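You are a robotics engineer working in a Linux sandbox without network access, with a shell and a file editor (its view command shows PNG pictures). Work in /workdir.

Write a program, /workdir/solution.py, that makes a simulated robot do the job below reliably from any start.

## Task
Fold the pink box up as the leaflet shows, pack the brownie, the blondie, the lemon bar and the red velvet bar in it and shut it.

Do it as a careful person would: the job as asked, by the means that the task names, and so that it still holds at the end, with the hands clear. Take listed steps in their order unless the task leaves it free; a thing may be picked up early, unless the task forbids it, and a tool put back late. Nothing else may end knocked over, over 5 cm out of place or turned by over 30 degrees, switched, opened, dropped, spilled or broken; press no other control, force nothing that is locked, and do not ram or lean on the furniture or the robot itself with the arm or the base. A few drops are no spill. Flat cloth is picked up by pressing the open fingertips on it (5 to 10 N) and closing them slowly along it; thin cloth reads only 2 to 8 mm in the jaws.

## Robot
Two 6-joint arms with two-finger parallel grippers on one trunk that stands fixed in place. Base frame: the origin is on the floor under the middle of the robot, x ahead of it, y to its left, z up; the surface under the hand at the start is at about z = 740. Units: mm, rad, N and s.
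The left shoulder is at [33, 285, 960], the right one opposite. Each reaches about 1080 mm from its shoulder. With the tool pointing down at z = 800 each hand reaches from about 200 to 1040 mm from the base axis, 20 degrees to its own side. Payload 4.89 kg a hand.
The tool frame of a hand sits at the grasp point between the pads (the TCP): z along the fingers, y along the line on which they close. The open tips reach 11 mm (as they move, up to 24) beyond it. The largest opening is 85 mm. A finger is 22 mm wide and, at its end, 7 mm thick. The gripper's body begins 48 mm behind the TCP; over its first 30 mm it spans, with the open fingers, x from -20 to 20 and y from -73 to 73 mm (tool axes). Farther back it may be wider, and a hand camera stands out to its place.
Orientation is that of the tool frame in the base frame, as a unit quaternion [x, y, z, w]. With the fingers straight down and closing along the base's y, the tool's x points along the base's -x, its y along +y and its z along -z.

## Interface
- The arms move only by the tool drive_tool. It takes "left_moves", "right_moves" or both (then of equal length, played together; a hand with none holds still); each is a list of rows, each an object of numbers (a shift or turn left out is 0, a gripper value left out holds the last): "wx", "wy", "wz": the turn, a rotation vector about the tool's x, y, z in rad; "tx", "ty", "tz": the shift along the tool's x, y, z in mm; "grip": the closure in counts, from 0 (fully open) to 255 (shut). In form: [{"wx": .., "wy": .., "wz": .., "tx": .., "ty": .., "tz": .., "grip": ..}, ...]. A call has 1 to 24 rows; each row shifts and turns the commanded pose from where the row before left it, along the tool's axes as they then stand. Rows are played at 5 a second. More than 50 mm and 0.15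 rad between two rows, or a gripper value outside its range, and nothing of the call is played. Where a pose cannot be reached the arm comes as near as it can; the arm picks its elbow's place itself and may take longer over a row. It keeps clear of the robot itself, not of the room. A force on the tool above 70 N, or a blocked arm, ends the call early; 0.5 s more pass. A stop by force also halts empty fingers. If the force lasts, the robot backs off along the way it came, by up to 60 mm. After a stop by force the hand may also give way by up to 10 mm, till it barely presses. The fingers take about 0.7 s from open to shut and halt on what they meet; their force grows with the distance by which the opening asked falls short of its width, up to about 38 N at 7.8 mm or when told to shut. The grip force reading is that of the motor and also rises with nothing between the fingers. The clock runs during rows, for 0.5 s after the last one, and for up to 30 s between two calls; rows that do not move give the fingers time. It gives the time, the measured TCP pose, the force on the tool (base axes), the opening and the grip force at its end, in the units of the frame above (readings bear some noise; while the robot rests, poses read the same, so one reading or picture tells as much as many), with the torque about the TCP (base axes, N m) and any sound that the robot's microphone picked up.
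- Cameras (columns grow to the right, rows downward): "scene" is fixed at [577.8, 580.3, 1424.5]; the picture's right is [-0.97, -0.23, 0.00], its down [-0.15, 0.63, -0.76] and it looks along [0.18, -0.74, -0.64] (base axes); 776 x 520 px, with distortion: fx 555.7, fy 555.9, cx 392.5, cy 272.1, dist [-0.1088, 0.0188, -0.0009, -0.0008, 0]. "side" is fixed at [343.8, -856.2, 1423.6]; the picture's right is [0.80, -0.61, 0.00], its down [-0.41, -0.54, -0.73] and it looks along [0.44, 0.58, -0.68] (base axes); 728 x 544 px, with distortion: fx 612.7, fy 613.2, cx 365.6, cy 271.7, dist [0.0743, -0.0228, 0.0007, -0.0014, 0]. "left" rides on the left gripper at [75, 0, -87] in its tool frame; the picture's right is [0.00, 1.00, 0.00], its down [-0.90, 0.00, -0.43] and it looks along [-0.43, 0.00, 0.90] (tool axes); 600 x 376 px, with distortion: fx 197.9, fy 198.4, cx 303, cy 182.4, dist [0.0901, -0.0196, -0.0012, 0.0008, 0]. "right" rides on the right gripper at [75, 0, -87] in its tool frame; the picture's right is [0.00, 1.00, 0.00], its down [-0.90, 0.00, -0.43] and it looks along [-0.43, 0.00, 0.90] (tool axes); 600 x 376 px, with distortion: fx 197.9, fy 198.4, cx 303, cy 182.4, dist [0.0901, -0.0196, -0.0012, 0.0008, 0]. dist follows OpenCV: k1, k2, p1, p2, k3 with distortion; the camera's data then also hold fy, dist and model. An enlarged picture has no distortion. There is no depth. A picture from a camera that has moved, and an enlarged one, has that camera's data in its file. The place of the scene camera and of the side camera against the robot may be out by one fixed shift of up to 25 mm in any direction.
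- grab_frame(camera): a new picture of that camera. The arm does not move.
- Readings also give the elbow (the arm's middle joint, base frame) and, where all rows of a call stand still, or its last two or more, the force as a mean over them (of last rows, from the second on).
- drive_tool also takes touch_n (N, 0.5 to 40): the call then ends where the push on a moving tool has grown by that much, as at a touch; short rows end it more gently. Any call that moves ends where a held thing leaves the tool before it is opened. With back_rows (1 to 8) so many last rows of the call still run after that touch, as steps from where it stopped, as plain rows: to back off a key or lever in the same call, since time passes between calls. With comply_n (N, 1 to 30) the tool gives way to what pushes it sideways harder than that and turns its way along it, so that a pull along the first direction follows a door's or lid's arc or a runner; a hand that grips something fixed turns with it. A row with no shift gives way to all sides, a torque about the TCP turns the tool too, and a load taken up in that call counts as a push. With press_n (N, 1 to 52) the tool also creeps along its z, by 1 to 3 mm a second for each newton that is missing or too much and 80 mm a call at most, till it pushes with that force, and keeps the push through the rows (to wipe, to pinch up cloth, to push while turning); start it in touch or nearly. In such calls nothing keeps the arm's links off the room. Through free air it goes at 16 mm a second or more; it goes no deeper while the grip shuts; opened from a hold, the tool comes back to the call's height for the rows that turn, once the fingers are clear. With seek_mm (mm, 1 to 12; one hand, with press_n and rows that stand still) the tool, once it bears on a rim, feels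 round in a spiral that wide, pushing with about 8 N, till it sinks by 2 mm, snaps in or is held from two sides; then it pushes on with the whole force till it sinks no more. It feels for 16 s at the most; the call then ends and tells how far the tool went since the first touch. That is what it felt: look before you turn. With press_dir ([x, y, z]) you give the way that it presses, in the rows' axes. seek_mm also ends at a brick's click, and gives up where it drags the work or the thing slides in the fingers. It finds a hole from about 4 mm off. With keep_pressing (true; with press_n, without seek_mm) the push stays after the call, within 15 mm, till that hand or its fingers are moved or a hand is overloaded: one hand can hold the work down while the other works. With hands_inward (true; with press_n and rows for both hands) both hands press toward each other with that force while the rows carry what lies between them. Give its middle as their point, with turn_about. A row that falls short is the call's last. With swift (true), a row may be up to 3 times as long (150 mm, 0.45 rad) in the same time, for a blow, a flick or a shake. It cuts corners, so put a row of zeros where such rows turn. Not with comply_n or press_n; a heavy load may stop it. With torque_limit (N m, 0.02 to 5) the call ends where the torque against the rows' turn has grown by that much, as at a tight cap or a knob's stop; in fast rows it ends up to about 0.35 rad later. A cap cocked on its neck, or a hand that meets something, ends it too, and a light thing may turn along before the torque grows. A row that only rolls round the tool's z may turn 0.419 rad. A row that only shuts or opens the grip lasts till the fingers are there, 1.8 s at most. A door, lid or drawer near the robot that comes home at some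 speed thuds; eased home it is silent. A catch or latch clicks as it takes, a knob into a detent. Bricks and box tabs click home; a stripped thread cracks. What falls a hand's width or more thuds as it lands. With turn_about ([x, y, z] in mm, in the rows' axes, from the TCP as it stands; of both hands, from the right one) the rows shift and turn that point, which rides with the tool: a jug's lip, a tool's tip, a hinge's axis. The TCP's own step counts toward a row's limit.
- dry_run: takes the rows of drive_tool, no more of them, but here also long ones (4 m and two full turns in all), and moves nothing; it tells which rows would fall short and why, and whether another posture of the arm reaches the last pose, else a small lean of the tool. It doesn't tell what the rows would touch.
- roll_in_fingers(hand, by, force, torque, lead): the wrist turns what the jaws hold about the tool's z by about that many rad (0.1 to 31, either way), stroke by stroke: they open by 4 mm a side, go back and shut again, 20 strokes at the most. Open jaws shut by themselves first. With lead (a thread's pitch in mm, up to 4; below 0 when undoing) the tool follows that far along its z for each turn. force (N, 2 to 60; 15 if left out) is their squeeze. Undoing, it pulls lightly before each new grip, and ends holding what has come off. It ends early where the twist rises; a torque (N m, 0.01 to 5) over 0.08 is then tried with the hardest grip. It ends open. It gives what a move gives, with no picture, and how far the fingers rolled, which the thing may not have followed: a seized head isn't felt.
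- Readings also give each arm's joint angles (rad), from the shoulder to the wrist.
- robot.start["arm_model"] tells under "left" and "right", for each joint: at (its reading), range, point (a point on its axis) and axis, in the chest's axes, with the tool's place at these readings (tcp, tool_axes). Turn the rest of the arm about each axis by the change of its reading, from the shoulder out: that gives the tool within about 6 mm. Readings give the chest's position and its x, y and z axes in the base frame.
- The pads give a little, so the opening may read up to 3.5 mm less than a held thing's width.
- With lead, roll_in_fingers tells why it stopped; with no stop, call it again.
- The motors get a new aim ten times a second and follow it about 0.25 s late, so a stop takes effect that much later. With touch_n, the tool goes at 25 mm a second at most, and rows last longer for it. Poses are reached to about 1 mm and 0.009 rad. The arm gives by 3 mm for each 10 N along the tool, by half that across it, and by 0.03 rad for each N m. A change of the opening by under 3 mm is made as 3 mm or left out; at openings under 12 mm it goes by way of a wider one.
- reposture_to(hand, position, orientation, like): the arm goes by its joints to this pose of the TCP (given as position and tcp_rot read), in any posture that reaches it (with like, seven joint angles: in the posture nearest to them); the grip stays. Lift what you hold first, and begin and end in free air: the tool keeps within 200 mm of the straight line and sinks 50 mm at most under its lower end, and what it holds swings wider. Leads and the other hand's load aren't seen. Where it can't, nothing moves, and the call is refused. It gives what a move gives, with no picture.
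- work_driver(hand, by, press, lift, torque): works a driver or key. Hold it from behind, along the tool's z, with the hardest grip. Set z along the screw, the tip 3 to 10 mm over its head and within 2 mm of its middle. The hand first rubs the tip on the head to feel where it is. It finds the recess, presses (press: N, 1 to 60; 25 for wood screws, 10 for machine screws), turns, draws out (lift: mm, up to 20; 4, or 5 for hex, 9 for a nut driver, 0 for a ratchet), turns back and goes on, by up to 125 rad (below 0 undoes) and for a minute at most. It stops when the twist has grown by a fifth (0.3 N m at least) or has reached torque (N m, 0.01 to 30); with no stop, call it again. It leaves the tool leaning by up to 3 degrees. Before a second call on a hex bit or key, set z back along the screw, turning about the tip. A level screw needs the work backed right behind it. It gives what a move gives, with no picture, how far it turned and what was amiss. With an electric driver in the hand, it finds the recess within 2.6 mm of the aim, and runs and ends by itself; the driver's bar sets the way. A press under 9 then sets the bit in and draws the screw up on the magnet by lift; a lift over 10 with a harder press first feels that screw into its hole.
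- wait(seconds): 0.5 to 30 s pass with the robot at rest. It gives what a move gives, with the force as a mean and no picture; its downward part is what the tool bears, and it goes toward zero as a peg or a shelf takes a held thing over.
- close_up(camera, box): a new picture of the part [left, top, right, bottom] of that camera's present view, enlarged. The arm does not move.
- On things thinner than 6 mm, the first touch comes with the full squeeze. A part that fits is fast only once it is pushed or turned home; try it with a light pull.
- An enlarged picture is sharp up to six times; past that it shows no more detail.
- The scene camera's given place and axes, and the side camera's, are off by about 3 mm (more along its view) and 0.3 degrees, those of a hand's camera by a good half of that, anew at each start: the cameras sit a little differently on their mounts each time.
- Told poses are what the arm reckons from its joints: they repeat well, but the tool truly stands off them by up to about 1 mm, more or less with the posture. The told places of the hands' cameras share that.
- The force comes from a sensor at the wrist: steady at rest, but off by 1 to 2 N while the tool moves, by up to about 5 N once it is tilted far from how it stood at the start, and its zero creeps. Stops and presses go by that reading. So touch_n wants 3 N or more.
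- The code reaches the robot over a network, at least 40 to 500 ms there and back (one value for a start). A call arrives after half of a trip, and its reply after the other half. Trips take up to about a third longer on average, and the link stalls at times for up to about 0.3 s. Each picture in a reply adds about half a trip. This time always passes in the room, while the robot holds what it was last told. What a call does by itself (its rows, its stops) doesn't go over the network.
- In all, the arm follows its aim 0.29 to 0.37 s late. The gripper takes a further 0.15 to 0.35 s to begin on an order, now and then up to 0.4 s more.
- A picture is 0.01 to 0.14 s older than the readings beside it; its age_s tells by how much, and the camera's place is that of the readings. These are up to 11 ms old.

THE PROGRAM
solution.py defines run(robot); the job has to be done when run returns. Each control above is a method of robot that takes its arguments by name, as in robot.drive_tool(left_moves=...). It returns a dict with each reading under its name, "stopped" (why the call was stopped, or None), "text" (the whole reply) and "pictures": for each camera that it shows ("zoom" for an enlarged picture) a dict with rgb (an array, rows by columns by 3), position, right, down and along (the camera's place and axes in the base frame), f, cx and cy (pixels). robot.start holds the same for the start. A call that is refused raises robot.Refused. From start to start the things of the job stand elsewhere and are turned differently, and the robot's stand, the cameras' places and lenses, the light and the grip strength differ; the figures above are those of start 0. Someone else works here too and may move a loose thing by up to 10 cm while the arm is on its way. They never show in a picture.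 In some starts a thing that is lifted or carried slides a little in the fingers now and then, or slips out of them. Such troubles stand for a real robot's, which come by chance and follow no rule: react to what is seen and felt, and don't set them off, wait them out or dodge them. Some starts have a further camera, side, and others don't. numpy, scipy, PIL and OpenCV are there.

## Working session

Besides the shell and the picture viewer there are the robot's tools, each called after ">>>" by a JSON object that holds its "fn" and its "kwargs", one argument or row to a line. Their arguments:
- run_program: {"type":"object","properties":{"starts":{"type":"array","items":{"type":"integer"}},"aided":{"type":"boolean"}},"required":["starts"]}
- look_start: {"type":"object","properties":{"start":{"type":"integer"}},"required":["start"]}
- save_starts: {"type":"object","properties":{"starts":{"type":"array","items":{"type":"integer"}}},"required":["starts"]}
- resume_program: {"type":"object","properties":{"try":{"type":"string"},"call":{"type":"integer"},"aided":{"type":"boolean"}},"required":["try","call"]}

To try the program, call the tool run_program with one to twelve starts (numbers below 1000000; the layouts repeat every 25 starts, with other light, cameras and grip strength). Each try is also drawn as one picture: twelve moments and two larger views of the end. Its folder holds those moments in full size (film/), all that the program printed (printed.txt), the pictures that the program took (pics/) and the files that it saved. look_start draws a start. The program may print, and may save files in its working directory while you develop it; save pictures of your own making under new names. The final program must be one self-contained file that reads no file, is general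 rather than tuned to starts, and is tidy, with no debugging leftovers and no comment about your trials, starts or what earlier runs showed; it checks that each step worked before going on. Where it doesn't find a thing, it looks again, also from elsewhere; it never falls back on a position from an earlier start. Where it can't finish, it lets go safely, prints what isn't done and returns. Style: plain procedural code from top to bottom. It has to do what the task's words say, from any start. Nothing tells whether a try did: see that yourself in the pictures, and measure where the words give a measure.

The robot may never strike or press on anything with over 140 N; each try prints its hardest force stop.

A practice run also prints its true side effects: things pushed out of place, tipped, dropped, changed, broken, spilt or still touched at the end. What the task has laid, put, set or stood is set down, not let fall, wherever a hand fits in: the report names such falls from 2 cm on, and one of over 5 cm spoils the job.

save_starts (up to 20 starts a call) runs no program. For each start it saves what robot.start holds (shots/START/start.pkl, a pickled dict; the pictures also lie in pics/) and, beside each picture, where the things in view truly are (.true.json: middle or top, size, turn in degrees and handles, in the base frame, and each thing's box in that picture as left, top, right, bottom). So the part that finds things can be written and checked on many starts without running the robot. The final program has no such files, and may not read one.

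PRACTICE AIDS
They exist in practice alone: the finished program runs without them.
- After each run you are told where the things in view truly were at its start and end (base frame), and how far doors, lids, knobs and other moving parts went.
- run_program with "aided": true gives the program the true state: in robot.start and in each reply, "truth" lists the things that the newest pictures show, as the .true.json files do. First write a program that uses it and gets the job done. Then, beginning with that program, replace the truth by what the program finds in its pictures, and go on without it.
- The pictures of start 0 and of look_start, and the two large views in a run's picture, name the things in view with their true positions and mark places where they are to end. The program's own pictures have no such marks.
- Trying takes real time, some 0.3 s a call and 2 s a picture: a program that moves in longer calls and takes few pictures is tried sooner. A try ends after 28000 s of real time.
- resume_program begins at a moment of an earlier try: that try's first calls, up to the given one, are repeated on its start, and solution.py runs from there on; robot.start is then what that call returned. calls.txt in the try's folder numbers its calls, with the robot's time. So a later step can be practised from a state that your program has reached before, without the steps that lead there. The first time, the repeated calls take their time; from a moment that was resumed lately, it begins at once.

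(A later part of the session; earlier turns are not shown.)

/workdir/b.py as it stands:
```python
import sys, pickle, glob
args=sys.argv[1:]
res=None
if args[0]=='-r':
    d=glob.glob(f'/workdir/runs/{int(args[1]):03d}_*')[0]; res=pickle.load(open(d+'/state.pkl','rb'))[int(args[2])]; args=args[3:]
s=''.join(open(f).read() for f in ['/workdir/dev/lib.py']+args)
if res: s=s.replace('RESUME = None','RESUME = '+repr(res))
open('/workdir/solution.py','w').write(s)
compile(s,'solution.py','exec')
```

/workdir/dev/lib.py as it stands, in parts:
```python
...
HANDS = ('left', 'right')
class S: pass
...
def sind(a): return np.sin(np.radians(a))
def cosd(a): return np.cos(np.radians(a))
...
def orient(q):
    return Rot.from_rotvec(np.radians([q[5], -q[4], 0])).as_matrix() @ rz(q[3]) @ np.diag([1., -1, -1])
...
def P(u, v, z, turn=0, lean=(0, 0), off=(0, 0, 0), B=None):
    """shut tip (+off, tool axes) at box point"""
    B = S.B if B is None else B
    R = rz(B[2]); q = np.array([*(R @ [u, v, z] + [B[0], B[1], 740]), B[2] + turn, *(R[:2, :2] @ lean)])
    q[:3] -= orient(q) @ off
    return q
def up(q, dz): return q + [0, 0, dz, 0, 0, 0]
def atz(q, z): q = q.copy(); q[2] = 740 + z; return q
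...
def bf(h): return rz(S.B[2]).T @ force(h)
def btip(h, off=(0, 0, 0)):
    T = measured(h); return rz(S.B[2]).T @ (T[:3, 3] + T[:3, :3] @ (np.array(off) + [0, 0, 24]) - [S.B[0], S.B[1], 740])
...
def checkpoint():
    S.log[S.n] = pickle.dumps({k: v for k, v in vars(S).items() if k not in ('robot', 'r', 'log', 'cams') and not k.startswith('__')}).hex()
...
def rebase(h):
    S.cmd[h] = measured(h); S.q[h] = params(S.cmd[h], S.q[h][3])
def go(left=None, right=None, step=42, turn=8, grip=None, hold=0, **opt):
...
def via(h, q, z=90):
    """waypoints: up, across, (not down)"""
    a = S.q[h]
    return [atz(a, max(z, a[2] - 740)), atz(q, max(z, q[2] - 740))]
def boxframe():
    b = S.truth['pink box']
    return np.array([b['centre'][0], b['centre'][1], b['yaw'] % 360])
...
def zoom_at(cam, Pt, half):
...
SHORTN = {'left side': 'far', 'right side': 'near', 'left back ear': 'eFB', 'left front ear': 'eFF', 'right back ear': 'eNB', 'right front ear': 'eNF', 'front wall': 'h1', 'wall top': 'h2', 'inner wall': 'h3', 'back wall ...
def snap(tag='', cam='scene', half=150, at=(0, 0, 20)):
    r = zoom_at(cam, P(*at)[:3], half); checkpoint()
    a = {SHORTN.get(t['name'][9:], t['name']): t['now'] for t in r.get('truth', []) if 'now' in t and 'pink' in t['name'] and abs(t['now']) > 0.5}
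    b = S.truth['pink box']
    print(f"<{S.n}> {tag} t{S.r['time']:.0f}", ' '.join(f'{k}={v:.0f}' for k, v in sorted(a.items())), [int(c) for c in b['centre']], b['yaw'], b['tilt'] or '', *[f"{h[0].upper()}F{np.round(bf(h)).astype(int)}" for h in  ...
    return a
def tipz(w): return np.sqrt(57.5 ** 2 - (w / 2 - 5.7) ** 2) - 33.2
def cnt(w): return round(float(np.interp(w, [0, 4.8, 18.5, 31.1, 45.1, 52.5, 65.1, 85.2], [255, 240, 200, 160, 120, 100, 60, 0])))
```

>>> {"fn": "run_program", "kwargs": {
  "starts": [6,31,56],
  "aided": true
}}

```text
start 6: the program ran to its end; ended at 134 s after 56 calls; force stops 1, the hardest at 70 N; side effects: treat box right back ear is still touched; picture: runs/018_start6/film.png
truly, at the start (base frame, mm): pink box middle [737.0, -62.0, 741.0], turned 175.0 degrees; brownie middle [864.0, 246.0, 753.0], turned -81.0 degrees; pink box inside top [737.0, -64.0, 743.0], turned 175.0 degrees; blondie middle [919.0, 82.0, 753.0], turned -46.0 degrees; lemon bar middle [739.0, 204.0, 753.0], turned -145.0 degrees; red velvet bar middle [673.0, 279.0, 753.0], turned -77.0 degrees; teal stop peg middle [750.0, 445.0, 761.0], turned 180.0 degrees; peg block middle [750.0, 445.0, 747.0], turned -90.0 degrees; letter t tile middle [715.0, 515.0, 752.0], turned -102.0 degrees; letter a tile middle [785.0, 515.0, 752.0], turned -70.0 degrees; pink box right back ear middle [621.0, -165.0, 741.0], turned to 0.0 degrees (shut 90.0, open 0.0); letter y tile middle [855.0, 515.0, 752.0], turned -74.0 degrees; pink box right side middle [630.0, -54.0, 741.0], turned to -0.0 degrees (shut 90.0, open 0.0); pink box right lid wing middle [622.0, -276.0, 741.0], turned to 0.0 degrees (shut 90.0, open 0.0); letter n tile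 middle [835.0, 585.0, 752.0], turned -108.0 degrees; pink box inner wall middle [751.0, 107.0, 741.0], turned to -0.0 degrees (shut 90.0, open 0.0)
truly, at the end (base frame, mm): pink box middle [721.0, -191.0, 741.0], turned 167.0 degrees; brownie middle [864.0, 246.0, 753.0], turned -81.0 degrees; pink box inside top [720.0, -192.0, 743.0], turned 167.0 degrees; blondie middle [919.0, 82.0, 753.0], turned -46.0 degrees; lemon bar middle [739.0, 204.0, 753.0], turned -145.0 degrees; red velvet bar middle [673.0, 279.0, 753.0], turned -77.0 degrees; pink box right back ear middle [650.0, -263.0, 766.0], turned to 82.9 degrees (shut 90.0, open 0.0); pink box back wall middle [695.0, -300.0, 741.0], turned to 0.3 degrees (shut 90.0, open 0.0); pink box right side middle [642.0, -172.0, 767.0], turned to 92.1 degrees (shut 90.0, open 0.0); pink box left back ear middle [800.0, -324.0, 742.0], turned to 0.3 degrees (shut 90.0, open 0.0); pink box right front ear middle [652.0, -63.0, 768.0], turned to -30.6 degrees (shut 90.0, open 0.0); pink box lid middle [671.0, -404.0, 742.0], turned to -0.2 degrees (shut 90.0, open 0.0); pink box left side middle [825.0, -215.0, 742.0], turned to 0.1 degrees (shut 90.0, open 0.0); pink box right lid wing middle [576.0, -386.0, 742.0], turned to 0.1 degrees (shut 90.0, open 0.0); pink box inner wall middle [759.0, -25.0, 743.0], turned to -0.0 degrees (shut 90.0, open 0.0); pink box wall top middle [753.0, -53.0, 742.0], turned to 0.6 degrees (shut 90.0, open 0.0)
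truly, parts that move: pink box right back ear turns from 90 (shut) to 0 (open) degrees: 0 at the start, -73 to 163.1 on the way, 82.9 at the end; pink box right side turns from 90 (shut) to 0 (open) degrees: -0 at the start, -0 to 159.8 on the way, 92.1 at the end; pink box right lid wing turns from 90 (shut) to 0 (open) degrees: 0 at the start, 0 to 0.1 on the way, 0.1 at the end; pink box inner wall turns from 90 (shut) to 0 (open) degrees: -0 at the start, -0 to -0 on the way, -0 at the end; pink box front wall turns from 90 (shut) to 0 (open) degrees: -0 at the start, -0 to 0.4 on the way, 0.4 at the end; pink box wall top turns from 90 (shut) to 0 (open) degrees: -0 at the start, -0 to 0.6 on the way, 0.6 at the end; pink box right front ear turns from 90 (shut) to 0 (open) degrees: -0 at the start, -73 to 0.1 on the way, -30.6 at the end; pink box left front ear turns from 90 (shut) to 0 (open) degrees: -0 at the start, -0 to 0.3 on the way, 0.3 at the end
slot z 1.6966566323562806 62.4
pinch 52.4 15.2 [-0.6 -0.1  3.2]
moved 52.4 14.3 [-1.2 -1.8  4.7]
<7> shifted t16  [680, -198, 741] -179.0  LF[0 0 0] RF[-1  0  1]
[ 680. -200.  180.]
 pass 1 [115.2   9.9  35.8] [ 6.5 -0.4 -0.7]
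 pass 2 [114.7  29.5  25.5] [ 3.7  0.4 -2.5]
<15> side 1 over t36 eNB=-73 eNF=-73 far=1 near=160 [685, -199, 741] -179.0  LF[-4  0 28] RF[17  2 16]
<17> near t39 eNB=-36 eNF=-36 far=1 near=84 [685, -199, 741] -179.0  LF[-4  0 28] RF[0 1 0]
 pass 1 [-75.4   5.4  39.2] [-0.5  0.5 -0.7]
 pass 2 [-105.2   49.    25.5] [-0.5  0.4 -0.5]
<26> side -1 over t61 eNB=-36 eNF=-36 near=83 [683, -199, 741] -179.0  LF[ 7 -3 33] RF[0 0 0]
<28> far t64 eNB=-36 eNF=-36 near=83 [683, -199, 741] -179.0  LF[ 6 -3 32] RF[0 0 0]
<32> ear -1 1 over t76 eNB=-36 eNF=-36 h2=1 near=83 [683, -199, 742] -179.0  LF[ 5 -4 23] RF[ 0  1 -1]
<35> ear 1 1 over t84 eNB=163 eNF=-36 h2=1 near=76 [683, -199, 742] -179.0  LF[ 5 -3 23] RF[-1  1  0]
<37> back ears t87 eNB=88 eNF=-36 h2=1 near=76 [683, -199, 742] -179.0  LF[ 5 -3 23] RF[ 0  1 -1]
  [39] stopped: stopped in row 2 (right hand): the force on the tool passed its limit at 70 N (the readings are from after the stop); the commanded pose is now t
<41> ear -1 -1 over t97 eNB=88 h2=1 near=76 [683, -199, 741] -179.0  LF[0 0 0] RF[0 1 0]
<44> ear 1 -1 over t105 eNB=88 eNF=-31 h2=1 near=81 [728, -192, 741] 168.0  LF[0 0 0] RF[0 0 0]
<46> front ears t108 eNB=88 eNF=-31 h2=1 near=81 [728, -192, 741] 168.0  LF[0 0 0] RF[0 0 0]
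 pass 1 [   0.6 -136.    38.5] [-0.3  0.4  0. ]
 pass 2 [   0.1 -152.2   32.7] [0.1 0.1 0. ]
<54> front up t130 eNB=83 eNF=-31 h2=1 near=92 [721, -191, 741] 167.0  LF[0 0 0] RF[-1  1 41]
<56> front rest t133 eNB=83 eNF=-31 h2=1 near=92 [721, -191, 741] 167.0  LF[0 0 0] RF[-1  2 41]

start 31: the program ran to its end; ended at 112 s after 56 calls; force stops 0; side effects: treat box is still touched; picture: runs/018_start31/film.png
truly, at the start (base frame, mm): pink box middle [737.0, -62.0, 741.0], turned 175.0 degrees; brownie middle [864.0, 246.0, 753.0], turned -81.0 degrees; pink box inside top [737.0, -64.0, 743.0], turned 175.0 degrees; blondie middle [919.0, 82.0, 753.0], turned -46.0 degrees; lemon bar middle [739.0, 204.0, 753.0], turned -145.0 degrees; red velvet bar middle [673.0, 279.0, 753.0], turned -77.0 degrees; pink box right back ear middle [621.0, -165.0, 741.0], turned to 0.0 degrees (shut 90.0, open 0.0); pink box right lid wing middle [622.0, -276.0, 741.0], turned to 0.0 degrees (shut 90.0, open 0.0); pink box right side middle [630.0, -54.0, 741.0], turned to -0.0 degrees (shut 90.0, open 0.0); pink box back wall middle [728.0, -174.0, 741.0], turned to -0.0 degrees (shut 90.0, open 0.0); teal stop peg middle [750.0, 445.0, 761.0], turned 180.0 degrees; pink box lid middle [719.0, -281.0, 741.0], turned to 0.0 degrees (shut 90.0, open 0.0); peg block middle [750.0, 445.0, 747.0], turned -90.0 degrees; letter t tile middle [715.0, 515.0, 752.0], turned -102.0 degrees; pink box right front ear middle [639.0, 58.0, 741.0], turned to -0.0 degrees (shut 90.0, open 0.0); letter a tile middle [785.0, 515.0, 752.0], turned -70.0 degrees
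truly, at the end (base frame, mm): pink box middle [748.0, -143.0, 741.0], turned 180.0 degrees; brownie middle [864.0, 246.0, 753.0], turned -81.0 degrees; pink box inside top [748.0, -144.0, 743.0], turned 180.0 degrees; blondie middle [919.0, 82.0, 753.0], turned -46.0 degrees; lemon bar middle [739.0, 204.0, 753.0], turned -145.0 degrees; red velvet bar middle [673.0, 279.0, 753.0], turned -77.0 degrees; pink box back wall middle [748.0, -255.0, 741.0], turned to 0.3 degrees (shut 90.0, open 0.0); pink box left back ear middle [809.0, -229.0, 774.0], turned to 84.6 degrees (shut 90.0, open 0.0); pink box left side middle [837.0, -143.0, 766.0], turned to 74.1 degrees (shut 90.0, open 0.0); pink box right back ear middle [641.0, -254.0, 742.0], turned to 0.4 degrees (shut 90.0, open 0.0); pink box right side middle [641.0, -143.0, 742.0], turned to 0.2 degrees (shut 90.0, open 0.0); pink box inner wall middle [748.0, 6.0, 772.0], turned to 4.9 degrees (shut 90.0, open 0.0); pink box left front ear middle [809.0, -56.0, 774.0], turned to 83.8 degrees (shut 90.0, open 0.0); pink box lid middle [748.0, -362.0, 742.0], turned to -0.3 degrees (shut 90.0, open 0.0); pink box wall top middle [748.0, -4.0, 745.0], turned to 65.1 degrees (shut 90.0, open 0.0); pink box front wall middle [748.0, -30.0, 742.0], turned to 0.1 degrees (shut 90.0, open 0.0)
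truly, parts that move: pink box right back ear turns from 90 (shut) to 0 (open) degrees: 0 at the start, 0 to 0.4 on the way, 0.4 at the end; pink box right lid wing turns from 90 (shut) to 0 (open) degrees: 0 at the start, 0 to 0 on the way, 0 at the end; pink box right side turns from 90 (shut) to 0 (open) degrees: -0 at the start, -0 to 0.2 on the way, 0.2 at the end; pink box back wall turns from 90 (shut) to 0 (open) degrees: -0 at the start, -0.5 to 0.3 on the way, 0.3 at the end; pink box lid turns from 90 (shut) to 0 (open) degrees: 0 at the start, -0.3 to 0.2 on the way, -0.3 at the end; pink box right front ear turns from 90 (shut) to 0 (open) degrees: -0 at the start, -0 to 0.2 on the way, 0.2 at the end; pink box front wall turns from 90 (shut) to 0 (open) degrees: -0 at the start, -0.1 to 5.8 on the way, 0.1 at the end; pink box wall top turns from 90 (shut) to 0 (open) degrees: -0 at the start, -0 to 125.3 on the way, 65.1 at the end
slot z 2.8166742131376172 62.4
pinch 52.4 26.4 [ 1.3 -1.1  0.4]
moved 52.4 26.7 [ 1.  -1.8 -0.8]
<7> shifted t14  [745, -141, 742] -180.0  LF[1 0 0] RF[ 1 -1 -1]
[ 745. -141.  180.]
 pass 1 [103.    9.9  37.3] [ 1.3 -1.4 -0.5]
 pass 2 [111.8  29.9  26.7] [ 0.7 -1.2 -1.3]
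<15> side 1 over t31  [749, -141, 741] -180.0  LF[-3  0 29] RF[ 0 -1  0]
<17> near t33  [749, -141, 741] -180.0  LF[-3 -1 29] RF[-1  0 -1]
 pass 1 [-118.     6.3   37.6] [ 1.3  0.  -0.4]
 pass 2 [-120.5   49.2   23.5] [-5.5 -0.9 -1.8]
<26> side -1 over t52 eFB=-50 eFF=-50 far=154 [745, -142, 741] 180.0  LF[ 9  0 32] RF[-19   1  19]
<28> far t54 eFB=-34 eFF=-34 far=82 [746, -142, 741] 180.0  LF[ 8  0 32] RF[ 1 -1 -1]
<32> ear -1 1 over t64 eFB=157 eFF=-33 far=82 h2=1 [746, -141, 742] 180.0  LF[ 5 -3 23] RF[1 0 0]
<35> ear 1 1 over t71 eFB=85 eFF=-33 far=82 h2=1 [746, -141, 742] 180.0  LF[ 5 -2 23] RF[ 0 -1 -1]
<37> back ears t74 eFB=85 eFF=-33 far=82 h2=1 [746, -141, 742] 180.0  LF[ 4 -2 22] RF[ 0  0 -1]
<41> ear -1 -1 over t82 eFB=85 eFF=156 far=74 h2=1 [746, -141, 742] 180.0  LF[0 0 0] RF[ 7  0 25]
<44> ear 1 -1 over t89 eFB=85 eFF=84 h2=1 [746, -141, 742] 180.0  LF[0 0 0] RF[ 7  0 24]
<46> front ears t91 eFB=85 eFF=84 far=74 h2=1 [747, -141, 742] 180.0  LF[0 0 0] RF[ 6  0 24]
 pass 1 [  -1.  -175.9   38.6] [-1.8 -7.6  2.8]
 pass 2 [   1.1 -177.2   33. ] [ 0.3 -6.   1.4]
<54> front up t109 eFB=85 eFF=84 far=74 h1=2 h2=125 h3=11 [748, -143, 741] 180.0  LF[ 0 -2  1] RF[ 7  3 34]
<56> front rest t111 eFB=85 eFF=84 far=74 h2=65 h3=5 [748, -143, 741] 180.0  LF[ 0  0 -1] RF[ 7  3 35]

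start 56: the program ran to its end; ended at 30 s after 15 calls; force stops 0; side effects: none; picture: runs/018_start56/film.png
truly, at the start (base frame, mm): pink box middle [737.0, -62.0, 741.0], turned 175.0 degrees; brownie middle [864.0, 246.0, 753.0], turned -81.0 degrees; pink box inside top [737.0, -64.0, 743.0], turned 175.0 degrees; blondie middle [919.0, 82.0, 753.0], turned -46.0 degrees; lemon bar middle [739.0, 204.0, 753.0], turned -145.0 degrees; red velvet bar middle [673.0, 279.0, 753.0], turned -77.0 degrees; pink box right lid wing middle [622.0, -276.0, 741.0], turned to 0.0 degrees (shut 90.0, open 0.0); pink box lid middle [719.0, -281.0, 741.0], turned to 0.0 degrees (shut 90.0, open 0.0); pink box right back ear middle [621.0, -165.0, 741.0], turned to 0.0 degrees (shut 90.0, open 0.0); pink box back wall middle [728.0, -174.0, 741.0], turned to -0.0 degrees (shut 90.0, open 0.0); pink box right front ear middle [639.0, 58.0, 741.0], turned to -0.0 degrees (shut 90.0, open 0.0); pink box lid flap middle [711.0, -383.0, 741.0], turned to 0.0 degrees (shut 90.0, open 0.0); pink box left lid wing middle [816.0, -292.0, 741.0], turned to 0.0 degrees (shut 90.0, open 0.0); pink box inner wall middle [751.0, 107.0, 741.0], turned to -0.0 degrees (shut 90.0, open 0.0); pink box left back ear middle [835.0, -182.0, 741.0], turned to 0.0 degrees (shut 90.0, open 0.0); pink box wall top middle [748.0, 78.0, 741.0], turned to -0.0 degrees (shut 90.0, open 0.0)
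truly, at the end (base frame, mm): pink box middle [739.0, -180.0, 742.0], turned -156.0 degrees; brownie middle [864.0, 246.0, 753.0], turned -81.0 degrees; pink box inside top [740.0, -182.0, 743.0], turned -156.0 degrees; blondie middle [919.0, 82.0, 753.0], turned -46.0 degrees; lemon bar middle [739.0, 204.0, 753.0], turned -145.0 degrees; red velvet bar middle [673.0, 279.0, 753.0], turned -77.0 degrees; pink box front wall middle [693.0, -78.0, 742.0], turned to 0.0 degrees (shut 90.0, open 0.0); pink box wall top middle [681.0, -51.0, 742.0], turned to -0.0 degrees (shut 90.0, open 0.0); pink box inner wall middle [670.0, -25.0, 742.0], turned to -0.0 degrees (shut 90.0, open 0.0); pink box right front ear middle [595.0, -121.0, 742.0], turned to 0.0 degrees (shut 90.0, open 0.0); pink box left front ear middle [791.0, -34.0, 742.0], turned to 0.0 degrees (shut 90.0, open 0.0); pink box right side middle [641.0, -224.0, 742.0], turned to 0.1 degrees (shut 90.0, open 0.0); pink box left side middle [837.0, -137.0, 742.0], turned to 0.1 degrees (shut 90.0, open 0.0); pink box back wall middle [785.0, -283.0, 741.0], turned to -0.0 degrees (shut 90.0, open 0.0); pink box right back ear middle [687.0, -326.0, 742.0], turned to 0.1 degrees (shut 90.0, open 0.0); pink box left back ear middle [882.0, -239.0, 742.0], turned to 0.2 degrees (shut 90.0, open 0.0)
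truly, parts that move: pink box right lid wing turns from 90 (shut) to 0 (open) degrees: 0 at the start, 0 to 0 on the way, 0 at the end; pink box lid turns from 90 (shut) to 0 (open) degrees: 0 at the start, 0 to 0 on the way, 0 at the end; pink box right back ear turns from 90 (shut) to 0 (open) degrees: 0 at the start, 0 to 0.1 on the way, 0.1 at the end; pink box back wall turns from 90 (shut) to 0 (open) degrees: -0 at the start, -0 to 0.1 on the way, -0 at the end; pink box right front ear turns from 90 (shut) to 0 (open) degrees: -0 at the start, -0 to -0 on the way, 0 at the end; pink box lid flap turns from 90 (shut) to 0 (open) degrees: 0 at the start, 0 to 0 on the way, 0 at the end; pink box left lid wing turns from 90 (shut) to 0 (open) degrees: 0 at the start, 0 to 0 on the way, 0 at the end; pink box inner wall turns from 90 (shut) to 0 (open) degrees: -0 at the start, -0 to -0 on the way, -0 at the end
slot z 1.4055784073981388 62.5
pinch 52.5 18.6 [-0.3 -1.6  0.2]
moved 52.5 18.7 [ 0.  -1.3 -1.8]
<7> shifted t15  [760, -221, 742] 150.0  LF[-1  0  0] RF[ 0 -1 -2]
[ 760. -220.  150.]
slot z 0.6112686316553209 63.3
pinch 52.5 19.0 [ 1.1 -1.1  1.6]
moved 52.5 18.2 [-0.1 -2.7  1. ]
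<15> shifted t30  [739, -180, 742] -156.0  LF[ 1  0 -1] RF[-1 -2 -2]
[ 740. -180.  205.]
```

```bash
cd /workdir && sed -n 8,14p runs/018_start6/real.txt | cut -c1-300; sed -n 38,40p runs/018_start6/real.txt | cut -c1-300; tail -1 runs/018_start6/real.txt; awk '{s+=$3} END {print s}' runs/018_start6/real.txt; ls runs/018_start31/pics | tail -8
```

```text
8 drive_tool 4.6 20.9 []
9 drive_tool 3.1 22.6 []
10 drive_tool 4.6 24.7 []
11 drive_tool 9.3 28.3 []
12 drive_tool 4.7 30.2 []
13 drive_tool 7.0 33.1 []
14 drive_tool 8.6 35.9 []
38 drive_tool 3.9 90.5 []
39 drive_tool 3.2 92.1 ['stops so far: 1, the hardest at 70 N', 'stopped in row 2 (right hand): the force on the tool passed its limit at 70 N (the readings are from after the stop); the commanded pose is now the measured one']
40 drive_tool 8.7 97.0 ['stops so far: 1, the hardest at 70 N']
56 close_up 1.7 None ['4.62 times; it has an f, cx and cy of its own']
276.2
058_zoom.json
058_zoom.png
060_zoom.json
060_zoom.png
071_zoom.json
071_zoom.png
073_zoom.json
073_zoom.png
```

View /workdir/runs/018_start31/film.png

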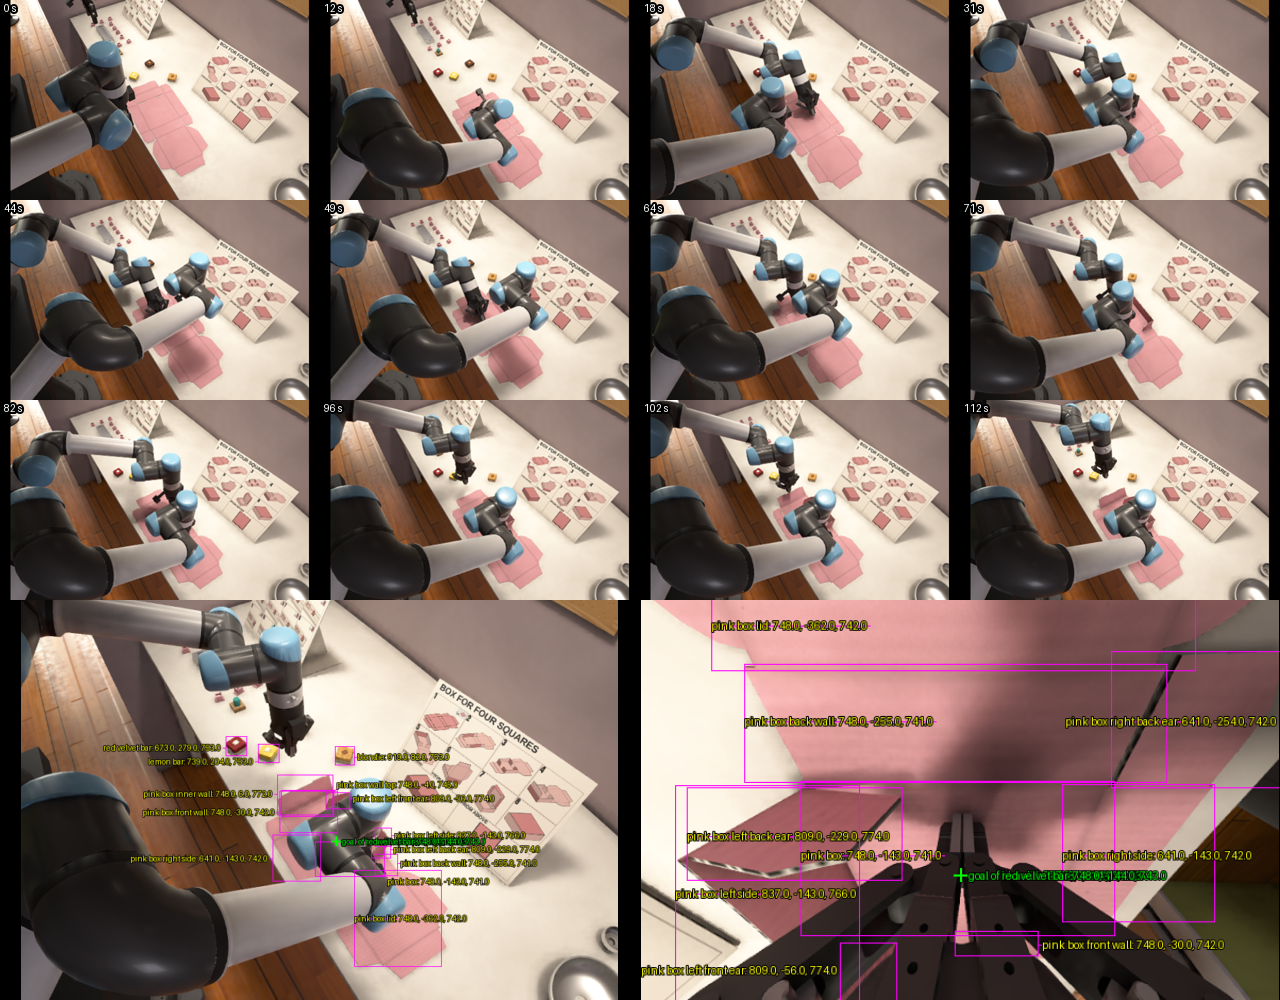

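```bash
cd /workdir
python3 - <<'E'
s=open('dev/lib.py').read()
s=s[:s.index('def snap(')]+'''def snap(tag='', cam='scene', half=150, at=(0, 0, 20)):
    r = zoom_at(cam, P(*at)[:3], half); checkpoint()
    a = {SHORTN.get(t['name'][9:], t['name']): t['now'] for t in r.get('truth', []) if 'now' in t and 'pink' in t['name'] and abs(t['now']) > 1.5}
    b = S.truth['pink box']
    print(f"<{S.n}> {tag} t{S.r['time']:.0f}", ' '.join(f'{k}={v:.0f}' for k, v in sorted(a.items())), [int(c) for c in b['centre']], b['yaw'], b['tilt'] or '', *[f"{h[0].upper()}F{np.round(bf(h)).astype(int)}" for h in HANDS])
    return a
'''+s[s.index('def tipz('):]
open('dev/lib.py','w').write(s)
E
cat > dev/ops.py <<'E'
FACE = (-11, 0, 0)
def reach(h, q):
    d = q[:2] - (60, 420 if h == 'left' else -420); r = np.hypot(*d)
    q = q.copy(); q[4:] += d / r * max(0, r - 890 + 0.2 * (q[2] - 760)) / 4.5
    return q
def spot(u, v, turn=0, lean=(0, 0)):
    return P(u, v, 8, turn, lean, off=FACE if np.hypot(*lean) > 15 else (0, 0, 0))
def bear(h, f):
    down = orient(S.q[h]).T @ [0, 0, -1]
    go(**{h: S.q[h]}, hold=5, press_n=f, press_dir=down.round(3).tolist(), keep_pressing=True)
def unbear(h, dz=25):
    go(**{h: up(S.q[h], dz)}); rebase(h)
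def shift(target):
    """pinch the bridge between the slots and slide the blank"""
    def G(B, z, dv=0, w=53): return P(0, -80.5 + dv, z, -90, (0, -40), off=(-11, 0, tipz(w) - 24), B=B)
    B = S.B
    go(right=via('right', G(B, 60)) + [G(B, 8, w=62)], grip={'right': cnt(62)})
    go(right=G(B, -4, w=62), step=2, touch_n=3); z = btip('right', (-11, 0, tipz(62) - 24))[2]; print('slot z', z, S.r['right_width'])
    go(right=G(B, z - 0.5), grip={'right': cnt(46)}, hold=4); print('pinch', S.r['right_width'], S.r['right_grip_force'], bf('right'))
    path = [G(B + (target - B) * s, z + 0.3) for s in np.linspace(0, 1, 9)]
    go(right=path, step=20, turn=4)
    go(grip={'right': cnt(60)}, hold=2)
    go(right=G(target, 70))
    S.B = target; snap('shifted', half=220)
    if not S.fake: S.B = boxframe()
def edge_lift(h, n, c, c2, hinge, L, turn, face=-1, rest=20, overhang=False, top=48):
    n = np.array(n, float); t = np.array([0, 1] if n[0] else [1, 0]); F = (11 * face, 0, 0)
    def Q(d, z, c=c2): return P(*(n * d + t * c), z, turn, off=F)
    def arc(a, z0, c): return Q(hinge + L * cosd(a) + 3.5, z0 + L * sind(a), c)
    z0 = -12 if overhang else -1.2
    go(**{h: [Q(hinge + L + 5, 25, c), Q(hinge + L + 5, 6, c), Q(hinge + L + 4, 2, c), arc(0, z0, c)]}, step=20)
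    go(**{h: [arc(0, z0, c)] * 4 + [arc(a, z0, c) for a in np.linspace(0, 48 if overhang else 42, 9)[1:]]}, press_n=15 if overhang else 20, press_dir=[face, 0, 0])
    print(' pass 1', btip(h, F), bf(h))
    if overhang: return Q
    z0 = 2 - L * sind(rest - 4)
    go(**{h: [Q(hinge + L + 6, 36, c), Q(hinge + L + 6, 10), arc(rest - 4, z0, c2)]}, step=25)
    go(**{h: [arc(rest - 4, z0, c2)] * 3 + [arc(a, z0, c2) for a in np.linspace(rest - 4, top, 7)[1:]]}, press_n=12, press_dir=[face, 0, 0])
    print(' pass 2', btip(h, F), bf(h))
    return Q
def side(s, c, c2, over=170):
    Q = edge_lift('right', (s, 0), c, c2, 81.4, 52, 0, face=-s, overhang=s > 0)
    def on(a, r): return Q(81.4 + r * cosd(a) + 1.5 * sind(a), 1.5 + r * sind(a) - 1.5 * cosd(a))
    go(right=[Q(100, 28), Q(83, 32)] + [on(b, 42) for b in (110, 130, 145)] + [on(over - 12, 45), on(over, 45)], step=20, hold=1)
    snap(f'side {s} over')
    go(right=[on(b, 42) for b in (145, 120, 90)] + [Q(100, 50), Q(110, 75)], step=25)
def ear(h, s, e, top=160, turn=0):
    def E(a, r=42, z=22): return reach(h, P(s * (83 - r * sind(a) + 12 * cosd(a)), e * (83.2 + r * cosd(a) + 12 * sind(a)), z, turn))
    go(**{h: via(h, E(-62), 75) + [E(-62)] + [E(b) for b in np.linspace(-40, top, 11)] + [E(top), E(top - 25), E(top - 50), E(top - 80), E(top - 100), E(top - 100, z=80)]})
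def sides():
    q = spot(-35, 0, 90, (0, 40))
    go(left=via('left', q, 60) + [q], right=via('right', P(150, 25, 60)) + [P(150, 25, 60)], grip={'left': 255, 'right': 255})
    bear('left', 45)
    side(1, 25, 25); snap('near')
    go(right=[P(120, 100, 90), P(-120, 100, 90), P(-150, 50, 60)])
    unbear('left', 12); go(left=spot(20, -15, 90, (0, 40))); bear('left', 45)
    side(-1, 5, 50); snap('far')
    unbear('left')
def ears():
    q = spot(0, -112)
    go(left=via('left', q, 80) + [q]); bear('left', 25)
    ear('right', -1, 1); ear('right', 1, 1)
    unbear('left')
    q = spot(0, 112)
    go(right=via('right', q, 80) + [q], left=[atz(S.q['left'], 75)]); bear('right', 25)
    ear('left', -1, -1); ear('left', 1, -1); unbear('right', 70); snap('ears')
def front_lift():
    q = spot(0, 55, 90, (0, -10))
    go(right=via('right', q, 80) + [q], left=via('left', P(0, -215, 75, 90), 80) + [P(0, -215, 75, 90)])
    bear('right', 45)
    Q = edge_lift('left', (0, -1), 0, 0, 141, 53.3, 90, face=1, rest=13, top=55)
    go(left=Q(205, 30)); snap('front lifted', at=(0, -120, 40), half=110)
def shovel():
    def V(v, z): return P(0, v, z, 90, (0, 40), off=(11, 0, 0))
    go(left=[V(-205, 40), V(-200, 17), V(-180, 16.5), V(-162, 16.5), V(-153, 28), V(-140, 36)], step=15); snap('shovel', at=(0, -120, 40), half=110)
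    go(left=[V(-120, 38), V(-100, 38), V(-88, 38)], step=15, hold=1); snap('front up', at=(0, -80, 40), half=110)
    go(left=[V(-150, 38), V(-170, 90)], step=30); snap('front rest', at=(0, -80, 40), half=110)
def roll():
    def A(v, z, w=44):
        return P(0, v - w / 2, z, 0, off=(0, 0, tipz(w) - 24))
    k = dict(at=(0, -70, 30), half=90)
    go(left=A(-165, 80), grip={'left': cnt(44)})
    go(left=[A(-130, 80), A(-95, 85)], step=20); snap('up', **k)
    go(left=[A(-70, 78), A(-55, 64), A(-50, 54)], step=12); snap('over', **k)
    go(left=[A(-50, 40), A(-45, 34), A(-44, 25)], step=8); snap('down', **k)
    for w, z in ((34, 20), (24, 17), (16, 16), (6, 16)):
        go(left=A(-88 + max(w, 10), z, max(w, 10)), grip={'left': cnt(w)}, hold=3); snap(f"w{S.r['left_width']} f{S.r['left_grip_force']}", **k)
    go(grip={'left': cnt(40)}, hold=3); snap('let go', **k)
    go(left=A(-68, 90, 40)); snap('away', **k)
E
cat > dev/f2.py <<'E'
def main(robot):
    S.B = boxframe(); S.fake = not hasattr(robot, 'work_driver')
    shift(np.array([680, -200, 180], float))
    sides(); ears(); front_lift(); shovel(); roll()
E
python3 b.py dev/ops.py dev/f2.py && time python3 fake.py 6 | grep -v '^<\|pass\|slot\|pinch\|moved'
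```

```text
== start [6.0]
   FAKE call 12 {'clear': (19, 'link', 'link', 6)}
   FAKE call 17 {'clear': (23, 'cam', 'cam', 0)}
time 130 worst (19.46468931478021, 'link', 'link', 6)
real	0m2.247s
user	0m1.603s
sys	0m0.157s
```

>>> {"fn": "run_program", "kwargs": {
  "starts": [181,56],
  "aided": true
}}

```text
start 181: the program ran to its end; ended at 133 s after 75 calls; force stops 0; side effects: treat box is still touched; picture: runs/019_start181/film.png
truly, at the start (base frame, mm): pink box middle [737.0, -62.0, 741.0], turned 175.0 degrees; brownie middle [864.0, 246.0, 753.0], turned -81.0 degrees; pink box inside top [737.0, -64.0, 743.0], turned 175.0 degrees; blondie middle [919.0, 82.0, 753.0], turned -46.0 degrees; lemon bar middle [739.0, 204.0, 753.0], turned -145.0 degrees; red velvet bar middle [673.0, 279.0, 753.0], turned -77.0 degrees; pink box right back ear middle [621.0, -165.0, 741.0], turned to 0.0 degrees (shut 90.0, open 0.0); pink box right side middle [630.0, -54.0, 741.0], turned to -0.0 degrees (shut 90.0, open 0.0); pink box right lid wing middle [622.0, -276.0, 741.0], turned to 0.0 degrees (shut 90.0, open 0.0); pink box back wall middle [728.0, -174.0, 741.0], turned to -0.0 degrees (shut 90.0, open 0.0); teal stop peg middle [750.0, 445.0, 761.0], turned 180.0 degrees; peg block middle [750.0, 445.0, 747.0], turned -90.0 degrees; pink box lid middle [719.0, -281.0, 741.0], turned to 0.0 degrees (shut 90.0, open 0.0); pink box right front ear middle [639.0, 58.0, 741.0], turned to -0.0 degrees (shut 90.0, open 0.0); letter t tile middle [715.0, 515.0, 752.0], turned -102.0 degrees; letter a tile middle [785.0, 515.0, 752.0], turned -70.0 degrees
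truly, at the end (base frame, mm): pink box middle [635.0, -190.0, 741.0], turned -177.0 degrees; brownie middle [864.0, 246.0, 753.0], turned -81.0 degrees; pink box inside top [635.0, -192.0, 743.0], turned -177.0 degrees; blondie middle [919.0, 82.0, 753.0], turned -46.0 degrees; lemon bar middle [739.0, 204.0, 753.0], turned -145.0 degrees; red velvet bar middle [673.0, 279.0, 753.0], turned -77.0 degrees; pink box back wall middle [641.0, -302.0, 741.0], turned to 0.3 degrees (shut 90.0, open 0.0); pink box left back ear middle [748.0, -296.0, 742.0], turned to 0.5 degrees (shut 90.0, open 0.0); pink box left side middle [742.0, -184.0, 742.0], turned to 0.5 degrees (shut 90.0, open 0.0); pink box front wall middle [629.0, -78.0, 742.0], turned to -0.1 degrees (shut 90.0, open 0.0); pink box left front ear middle [735.0, -72.0, 742.0], turned to 0.3 degrees (shut 90.0, open 0.0); pink box wall top middle [627.0, -49.0, 742.0], turned to -0.0 degrees (shut 90.0, open 0.0); pink box right side middle [548.0, -195.0, 767.0], turned to 77.5 degrees (shut 90.0, open 0.0); pink box right back ear middle [539.0, -303.0, 763.0], turned to -32.2 degrees (shut 90.0, open 0.0); pink box inner wall middle [625.0, -21.0, 742.0], turned to 0.0 degrees (shut 90.0, open 0.0); pink box lid middle [647.0, -409.0, 742.0], turned to -0.3 degrees (shut 90.0, open 0.0)
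truly, parts that move: pink box right back ear turns from 90 (shut) to 0 (open) degrees: 0 at the start, -57.7 to 0.2 on the way, -32.2 at the end; pink box right side turns from 90 (shut) to 0 (open) degrees: -0 at the start, -0 to 156 on the way, 77.5 at the end; pink box right lid wing turns from 90 (shut) to 0 (open) degrees: 0 at the start, 0 to 0 on the way, 0 at the end; pink box back wall turns from 90 (shut) to 0 (open) degrees: -0 at the start, -0.2 to 0.3 on the way, 0.3 at the end; pink box lid turns from 90 (shut) to 0 (open) degrees: 0 at the start, -0.3 to 0.4 on the way, -0.3 at the end; pink box right front ear turns from 90 (shut) to 0 (open) degrees: -0 at the start, -57.7 to 0.1 on the way, -32.2 at the end; pink box front wall turns from 90 (shut) to 0 (open) degrees: -0 at the start, -0.1 to 0.1 on the way, -0.1 at the end; pink box wall top turns from 90 (shut) to 0 (open) degrees: -0 at the start, -0 to 0.1 on the way, -0 at the end
slot z 0.3057840980708307 62.4
pinch 52.4 24.9 [ 0.6 -0.4  1.5]
<7> shifted t13  [681, -200, 741] -180.0  LF[-1 -1  0] RF[ 1 -1  1]
 pass 1 [113.9  25.5  24.2] [ 4.8  0.2 -1.6]
<13> side 1 over t27 eNB=-58 eNF=-58 near=156 [685, -200, 741] -180.0  LF[ 3 -1 45] RF[17  2 16]
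<15> near t29 eNB=-33 eNF=-33 near=79 [685, -200, 741] -180.0  LF[ 3 -1 46] RF[0 0 0]
 pass 1 [-64.    4.7  36.3] [-0.7 -0.3 -0.3]
 pass 2 [-92.9  49.4  26.1] [-0.6  0.2 -0.4]
<25> side -1 over t48 eNF=-32 near=78 [635, -189, 741] -177.0  LF[-3  0 45] RF[0 0 1]
<27> far t50 eNB=-32 eNF=-32 near=78 [635, -189, 741] -177.0  LF[-3  0 44] RF[0 0 0]
<42> ears t89 eNF=-32 near=78 [633, -190, 742] -177.0  LF[0 0 0] RF[ 0  0 -1]
 pass 1 [   2.2 -139.3   35.7] [ 0.3 -1.4 -0.5]
 pass 2 [  -1.6 -156.4   36.2] [ 0.4 -0.6  0.4]
<50> front lifted t107 eNB=-32 near=78 [634, -190, 741] -177.0  LF[0 0 0] RF[10  0 45]
<52> shovel t111 eNB=-32 near=78 [634, -190, 741] -177.0  LF[-1  1  0] RF[ 9 -1 44]
<54> front up t113 eNB=-32 near=78 [634, -190, 741] -177.0  LF[-1  1 -1] RF[ 9 -1 45]
<56> front rest t114 eNB=-32 near=78 [634, -190, 741] -177.0  LF[-1  2 -1] RF[ 8 -1 44]
<59> up t119 eNB=-32 near=78 [634, -190, 741] -177.0  LF[ 1 -1  0] RF[ 8 -1 44]
<61> over t121 eNB=-32 near=78 [634, -190, 741] -177.0  LF[0 0 0] RF[ 7 -1 45]
<63> down t123 eNB=-32 near=78 [634, -190, 741] -177.0  LF[ 1 -1 -1] RF[ 7 -1 44]
<65> w34.4 f0.0 t125 eNB=-32 near=78 [635, -190, 741] -177.0  LF[0 0 0] RF[ 7 -1 44]
<67> w24.4 f0.1 t126 eNB=-32 near=78 [635, -190, 741] -177.0  LF[ 1 -1  0] RF[ 7 -1 44]
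<69> w16.4 f0.1 t128 eNB=-32 near=78 [635, -190, 741] -177.0  LF[0 0 0] RF[ 6 -1 44]
<71> w6.9 f0.1 t130 eNB=-32 near=78 [635, -190, 741] -177.0  LF[0 0 0] RF[ 8 -1 45]
<73> let go t132 eNB=-32 near=78 [635, -190, 741] -177.0  LF[0 0 0] RF[ 7 -1 45]
<75> away t133 eNB=-32 near=78 [635, -190, 741] -177.0  LF[0 0 0] RF[ 7 -1 44]

start 56: the program ran to its end; ended at 136 s after 75 calls; force stops 0; side effects: treat box is still touched; picture: runs/019_start56/film.png
truly, at the start (base frame, mm): pink box middle [737.0, -62.0, 741.0], turned 175.0 degrees; brownie middle [864.0, 246.0, 753.0], turned -81.0 degrees; pink box inside top [737.0, -64.0, 743.0], turned 175.0 degrees; blondie middle [919.0, 82.0, 753.0], turned -46.0 degrees; lemon bar middle [739.0, 204.0, 753.0], turned -145.0 degrees; red velvet bar middle [673.0, 279.0, 753.0], turned -77.0 degrees; pink box right lid wing middle [622.0, -276.0, 741.0], turned to 0.0 degrees (shut 90.0, open 0.0); pink box lid middle [719.0, -281.0, 741.0], turned to 0.0 degrees (shut 90.0, open 0.0); pink box right back ear middle [621.0, -165.0, 741.0], turned to 0.0 degrees (shut 90.0, open 0.0); pink box back wall middle [728.0, -174.0, 741.0], turned to -0.0 degrees (shut 90.0, open 0.0); pink box right front ear middle [639.0, 58.0, 741.0], turned to -0.0 degrees (shut 90.0, open 0.0); pink box lid flap middle [711.0, -383.0, 741.0], turned to 0.0 degrees (shut 90.0, open 0.0); pink box left lid wing middle [816.0, -292.0, 741.0], turned to 0.0 degrees (shut 90.0, open 0.0); pink box inner wall middle [751.0, 107.0, 741.0], turned to -0.0 degrees (shut 90.0, open 0.0); pink box left back ear middle [835.0, -182.0, 741.0], turned to 0.0 degrees (shut 90.0, open 0.0); pink box wall top middle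 [748.0, 78.0, 741.0], turned to -0.0 degrees (shut 90.0, open 0.0)
truly, at the end (base frame, mm): pink box middle [647.0, -164.0, 741.0], turned -176.0 degrees; brownie middle [864.0, 246.0, 753.0], turned -81.0 degrees; pink box inside top [647.0, -166.0, 743.0], turned -176.0 degrees; blondie middle [919.0, 82.0, 753.0], turned -46.0 degrees; lemon bar middle [739.0, 204.0, 753.0], turned -145.0 degrees; red velvet bar middle [673.0, 279.0, 753.0], turned -77.0 degrees; pink box back wall middle [655.0, -276.0, 741.0], turned to 0.4 degrees (shut 90.0, open 0.0); pink box left back ear middle [762.0, -268.0, 742.0], turned to 0.6 degrees (shut 90.0, open 0.0); pink box left side middle [754.0, -156.0, 742.0], turned to 0.5 degrees (shut 90.0, open 0.0); pink box left front ear middle [746.0, -44.0, 742.0], turned to 0.2 degrees (shut 90.0, open 0.0); pink box front wall middle [639.0, -52.0, 742.0], turned to -0.1 degrees (shut 90.0, open 0.0); pink box wall top middle [637.0, -23.0, 742.0], turned to -0.0 degrees (shut 90.0, open 0.0); pink box right side middle [561.0, -170.0, 767.0], turned to 79.0 degrees (shut 90.0, open 0.0); pink box right back ear middle [554.0, -278.0, 763.0], turned to -33.3 degrees (shut 90.0, open 0.0); pink box inner wall middle [635.0, 5.0, 742.0], turned to 0.1 degrees (shut 90.0, open 0.0); pink box lid middle [663.0, -383.0, 742.0], turned to -0.3 degrees (shut 90.0, open 0.0)
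truly, parts that move: pink box right lid wing turns from 90 (shut) to 0 (open) degrees: 0 at the start, 0 to 0 on the way, 0 at the end; pink box lid turns from 90 (shut) to 0 (open) degrees: 0 at the start, -0.3 to 0.4 on the way, -0.3 at the end; pink box right back ear turns from 90 (shut) to 0 (open) degrees: 0 at the start, -69.6 to 0.1 on the way, -33.3 at the end; pink box back wall turns from 90 (shut) to 0 (open) degrees: -0 at the start, -0.1 to 0.4 on the way, 0.4 at the end; pink box right front ear turns from 90 (shut) to 0 (open) degrees: -0 at the start, -69.6 to 0.1 on the way, -33.8 at the end; pink box lid flap turns from 90 (shut) to 0 (open) degrees: 0 at the start, 0 to 0 on the way, 0 at the end; pink box left lid wing turns from 90 (shut) to 0 (open) degrees: 0 at the start, 0 to 0.2 on the way, 0.2 at the end; pink box inner wall turns from 90 (shut) to 0 (open) degrees: -0 at the start, -0 to 0.1 on the way, 0.1 at the end
slot z 1.4055784073981388 62.5
pinch 52.5 18.6 [-0.5 -1.8  0.1]
  [4] stopped: stopped in row 9 (right hand): the held thing left the tool; the commanded pose is now the measured one
<7> shifted t13  [696, -173, 741] -179.0  LF[ 1 -1  0] RF[ 0 -2 -2]
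 pass 1 [114.3  25.4  25.6] [ 3.9  0.6 -2.1]
<13> side 1 over t28 eNB=-70 eNF=-70 near=160 [700, -173, 741] -179.0  LF[ 4 -2 45] RF[15  1 12]
<15> near t30 eNB=-34 eNF=-34 near=81 [700, -173, 741] -179.0  LF[ 3 -3 45] RF[0 0 0]
 pass 1 [-67.9   3.9  34.7] [-1.  -0.3 -0.3]
 pass 2 [-93.9  49.9  26.3] [-0.4 -0.8 -0.2]
<25> side -1 over t49 eNF=-34 near=79 [647, -163, 741] -176.0  LF[ 3 -1 46] RF[-1 -1  0]
<27> far t51 eNB=-33 eNF=-34 near=79 [647, -163, 741] -176.0  LF[ 3 -1 46] RF[0 0 0]
<42> ears t91 eNF=-34 near=79 [645, -164, 742] -176.0  LF[1 0 0] RF[ 0  0 -1]
 pass 1 [   0.  -138.1   35.5] [ 1.7  0.2 -0.9]
 pass 2 [   0.4 -158.    36.8] [ 0.8  0.1 -0.7]
<50> front lifted t109 eNB=-33 near=79 [646, -164, 741] -176.0  LF[1 1 0] RF[10 -1 45]
<52> shovel t113 eNB=-33 near=79 [646, -164, 741] -176.0  LF[1 1 2] RF[10 -1 45]
<54> front up t115 eNB=-33 near=79 [646, -164, 741] -176.0  LF[1 0 2] RF[10 -1 45]
<56> front rest t117 eNB=-33 near=79 [646, -164, 741] -176.0  LF[2 1 2] RF[10 -1 45]
<59> up t122 eNB=-33 near=79 [647, -164, 741] -176.0  LF[1 0 0] RF[ 9 -2 45]
<61> over t124 eNB=-33 near=79 [647, -164, 741] -176.0  LF[ 1 -1  0] RF[ 9 -2 44]
<63> down t126 eNB=-33 near=79 [647, -164, 741] -176.0  LF[1 0 0] RF[ 8 -1 44]
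<65> w34.0 f0.0 t128 eNB=-33 near=79 [647, -164, 741] -176.0  LF[ 1 -1  0] RF[ 8 -1 44]
<67> w24.1 f0.1 t129 eNB=-33 near=79 [647, -164, 741] -176.0  LF[0 0 0] RF[ 8 -1 44]
<69> w15.9 f0.0 t131 eNB=-33 near=79 [647, -164, 741] -176.0  LF[1 0 0] RF[ 8 -1 44]
<71> w5.9 f0.0 t132 eNB=-33 near=79 [647, -164, 741] -176.0  LF[1 0 0] RF[ 8 -1 44]
<73> let go t135 eNB=-33 near=79 [647, -164, 741] -176.0  LF[ 1  0 -1] RF[ 7 -1 44]
<75> away t136 eNB=-33 near=79 [647, -164, 741] -176.0  LF[0 0 0] RF[ 7 -1 44]
```

```bash
cd /workdir && python3 - <<'E'
s=open('dev/ops.py').read()
s=s.replace("def unbear(h, dz=25):","def unbear(h, dz=38):").replace("unbear('left', 12)","unbear('left')").replace("unbear('right', 70)","unbear('right', 90)")
s=s.replace("""    go(**{h: [Q(hinge + L + 5, 25, c), Q(hinge + L + 5, 6, c), Q(hinge + L + 4, 2, c), arc(0, z0, c)]}, step=20)
    go(**{h: [arc(0, z0, c)] * 4""","""    go(**{h: [Q(hinge + L + 8, 25, c), Q(hinge + L + 8, 6, c), Q(hinge + L + 8, 2, c), Q(hinge + L + 7, z0, c)]}, step=20)
    go(**{h: [arc(0, z0, c)] * 4""")
s=s.replace("""    go(**{h: [Q(hinge + L + 6, 36, c), Q(hinge + L + 6, 10), arc(rest - 4, z0, c2)]}, step=25)
""","""    go(**{h: [Q(hinge + L + 10, 36, c)]}); rebase(h)
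    go(**{h: [Q(hinge + L + 8, 10), arc(rest - 4, z0, c2)]}, step=25)
""")
s=s.replace("step=20, hold=1)\n    snap(f'side {s} over')","step=20, hold=S.dwell)\n    a = snap(f'side {s} over'); assert S.fake or len(a) > 0")
s=s.replace("    side(-1, 5, 50); snap('far')","    side(-1, 5, 50); a = snap('far'); assert S.fake or a.get('far', 0) > 60")
s=s.replace("side(1, 25, 25); snap('near')","side(1, 25, 35); snap('near')")
s=s.replace("""    go(right=path, step=20, turn=4)
    go(grip={'right': cnt(60)}, hold=2)
    go(right=G(target, 70))
    S.B = target; snap('shifted', half=220)
    if not S.fake: S.B = boxframe()""","""    r = go(right=path, step=20, turn=4)
    go(grip={'right': cnt(60)}, hold=2)
    go(right=up(S.q['right'], 70))
    S.B = target; snap('shifted', half=220)
    if not S.fake: S.B = boxframe()
    if r['stopped']: shift(target)""")
open('dev/ops.py','w').write(s)
s=open('dev/f2.py').read()
s=s.replace("    shift(","    S.dwell = 1 if S.key == 657 else 10\n    shift(")
open('dev/f2.py','w').write(s)
E
python3 b.py dev/ops.py dev/f2.py && time python3 fake.py 6 | grep -v '^<\|pass\|slot\|pinch\|moved'
```

```text
== start [6.0]
   FAKE call 17 {'clear': (24, 'cam', 'cam', 0)}
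time 136 worst (23.94535430857198, 'cam', 'cam', 0)
real	0m1.272s
user	0m1.287s
sys	0m0.086s
```

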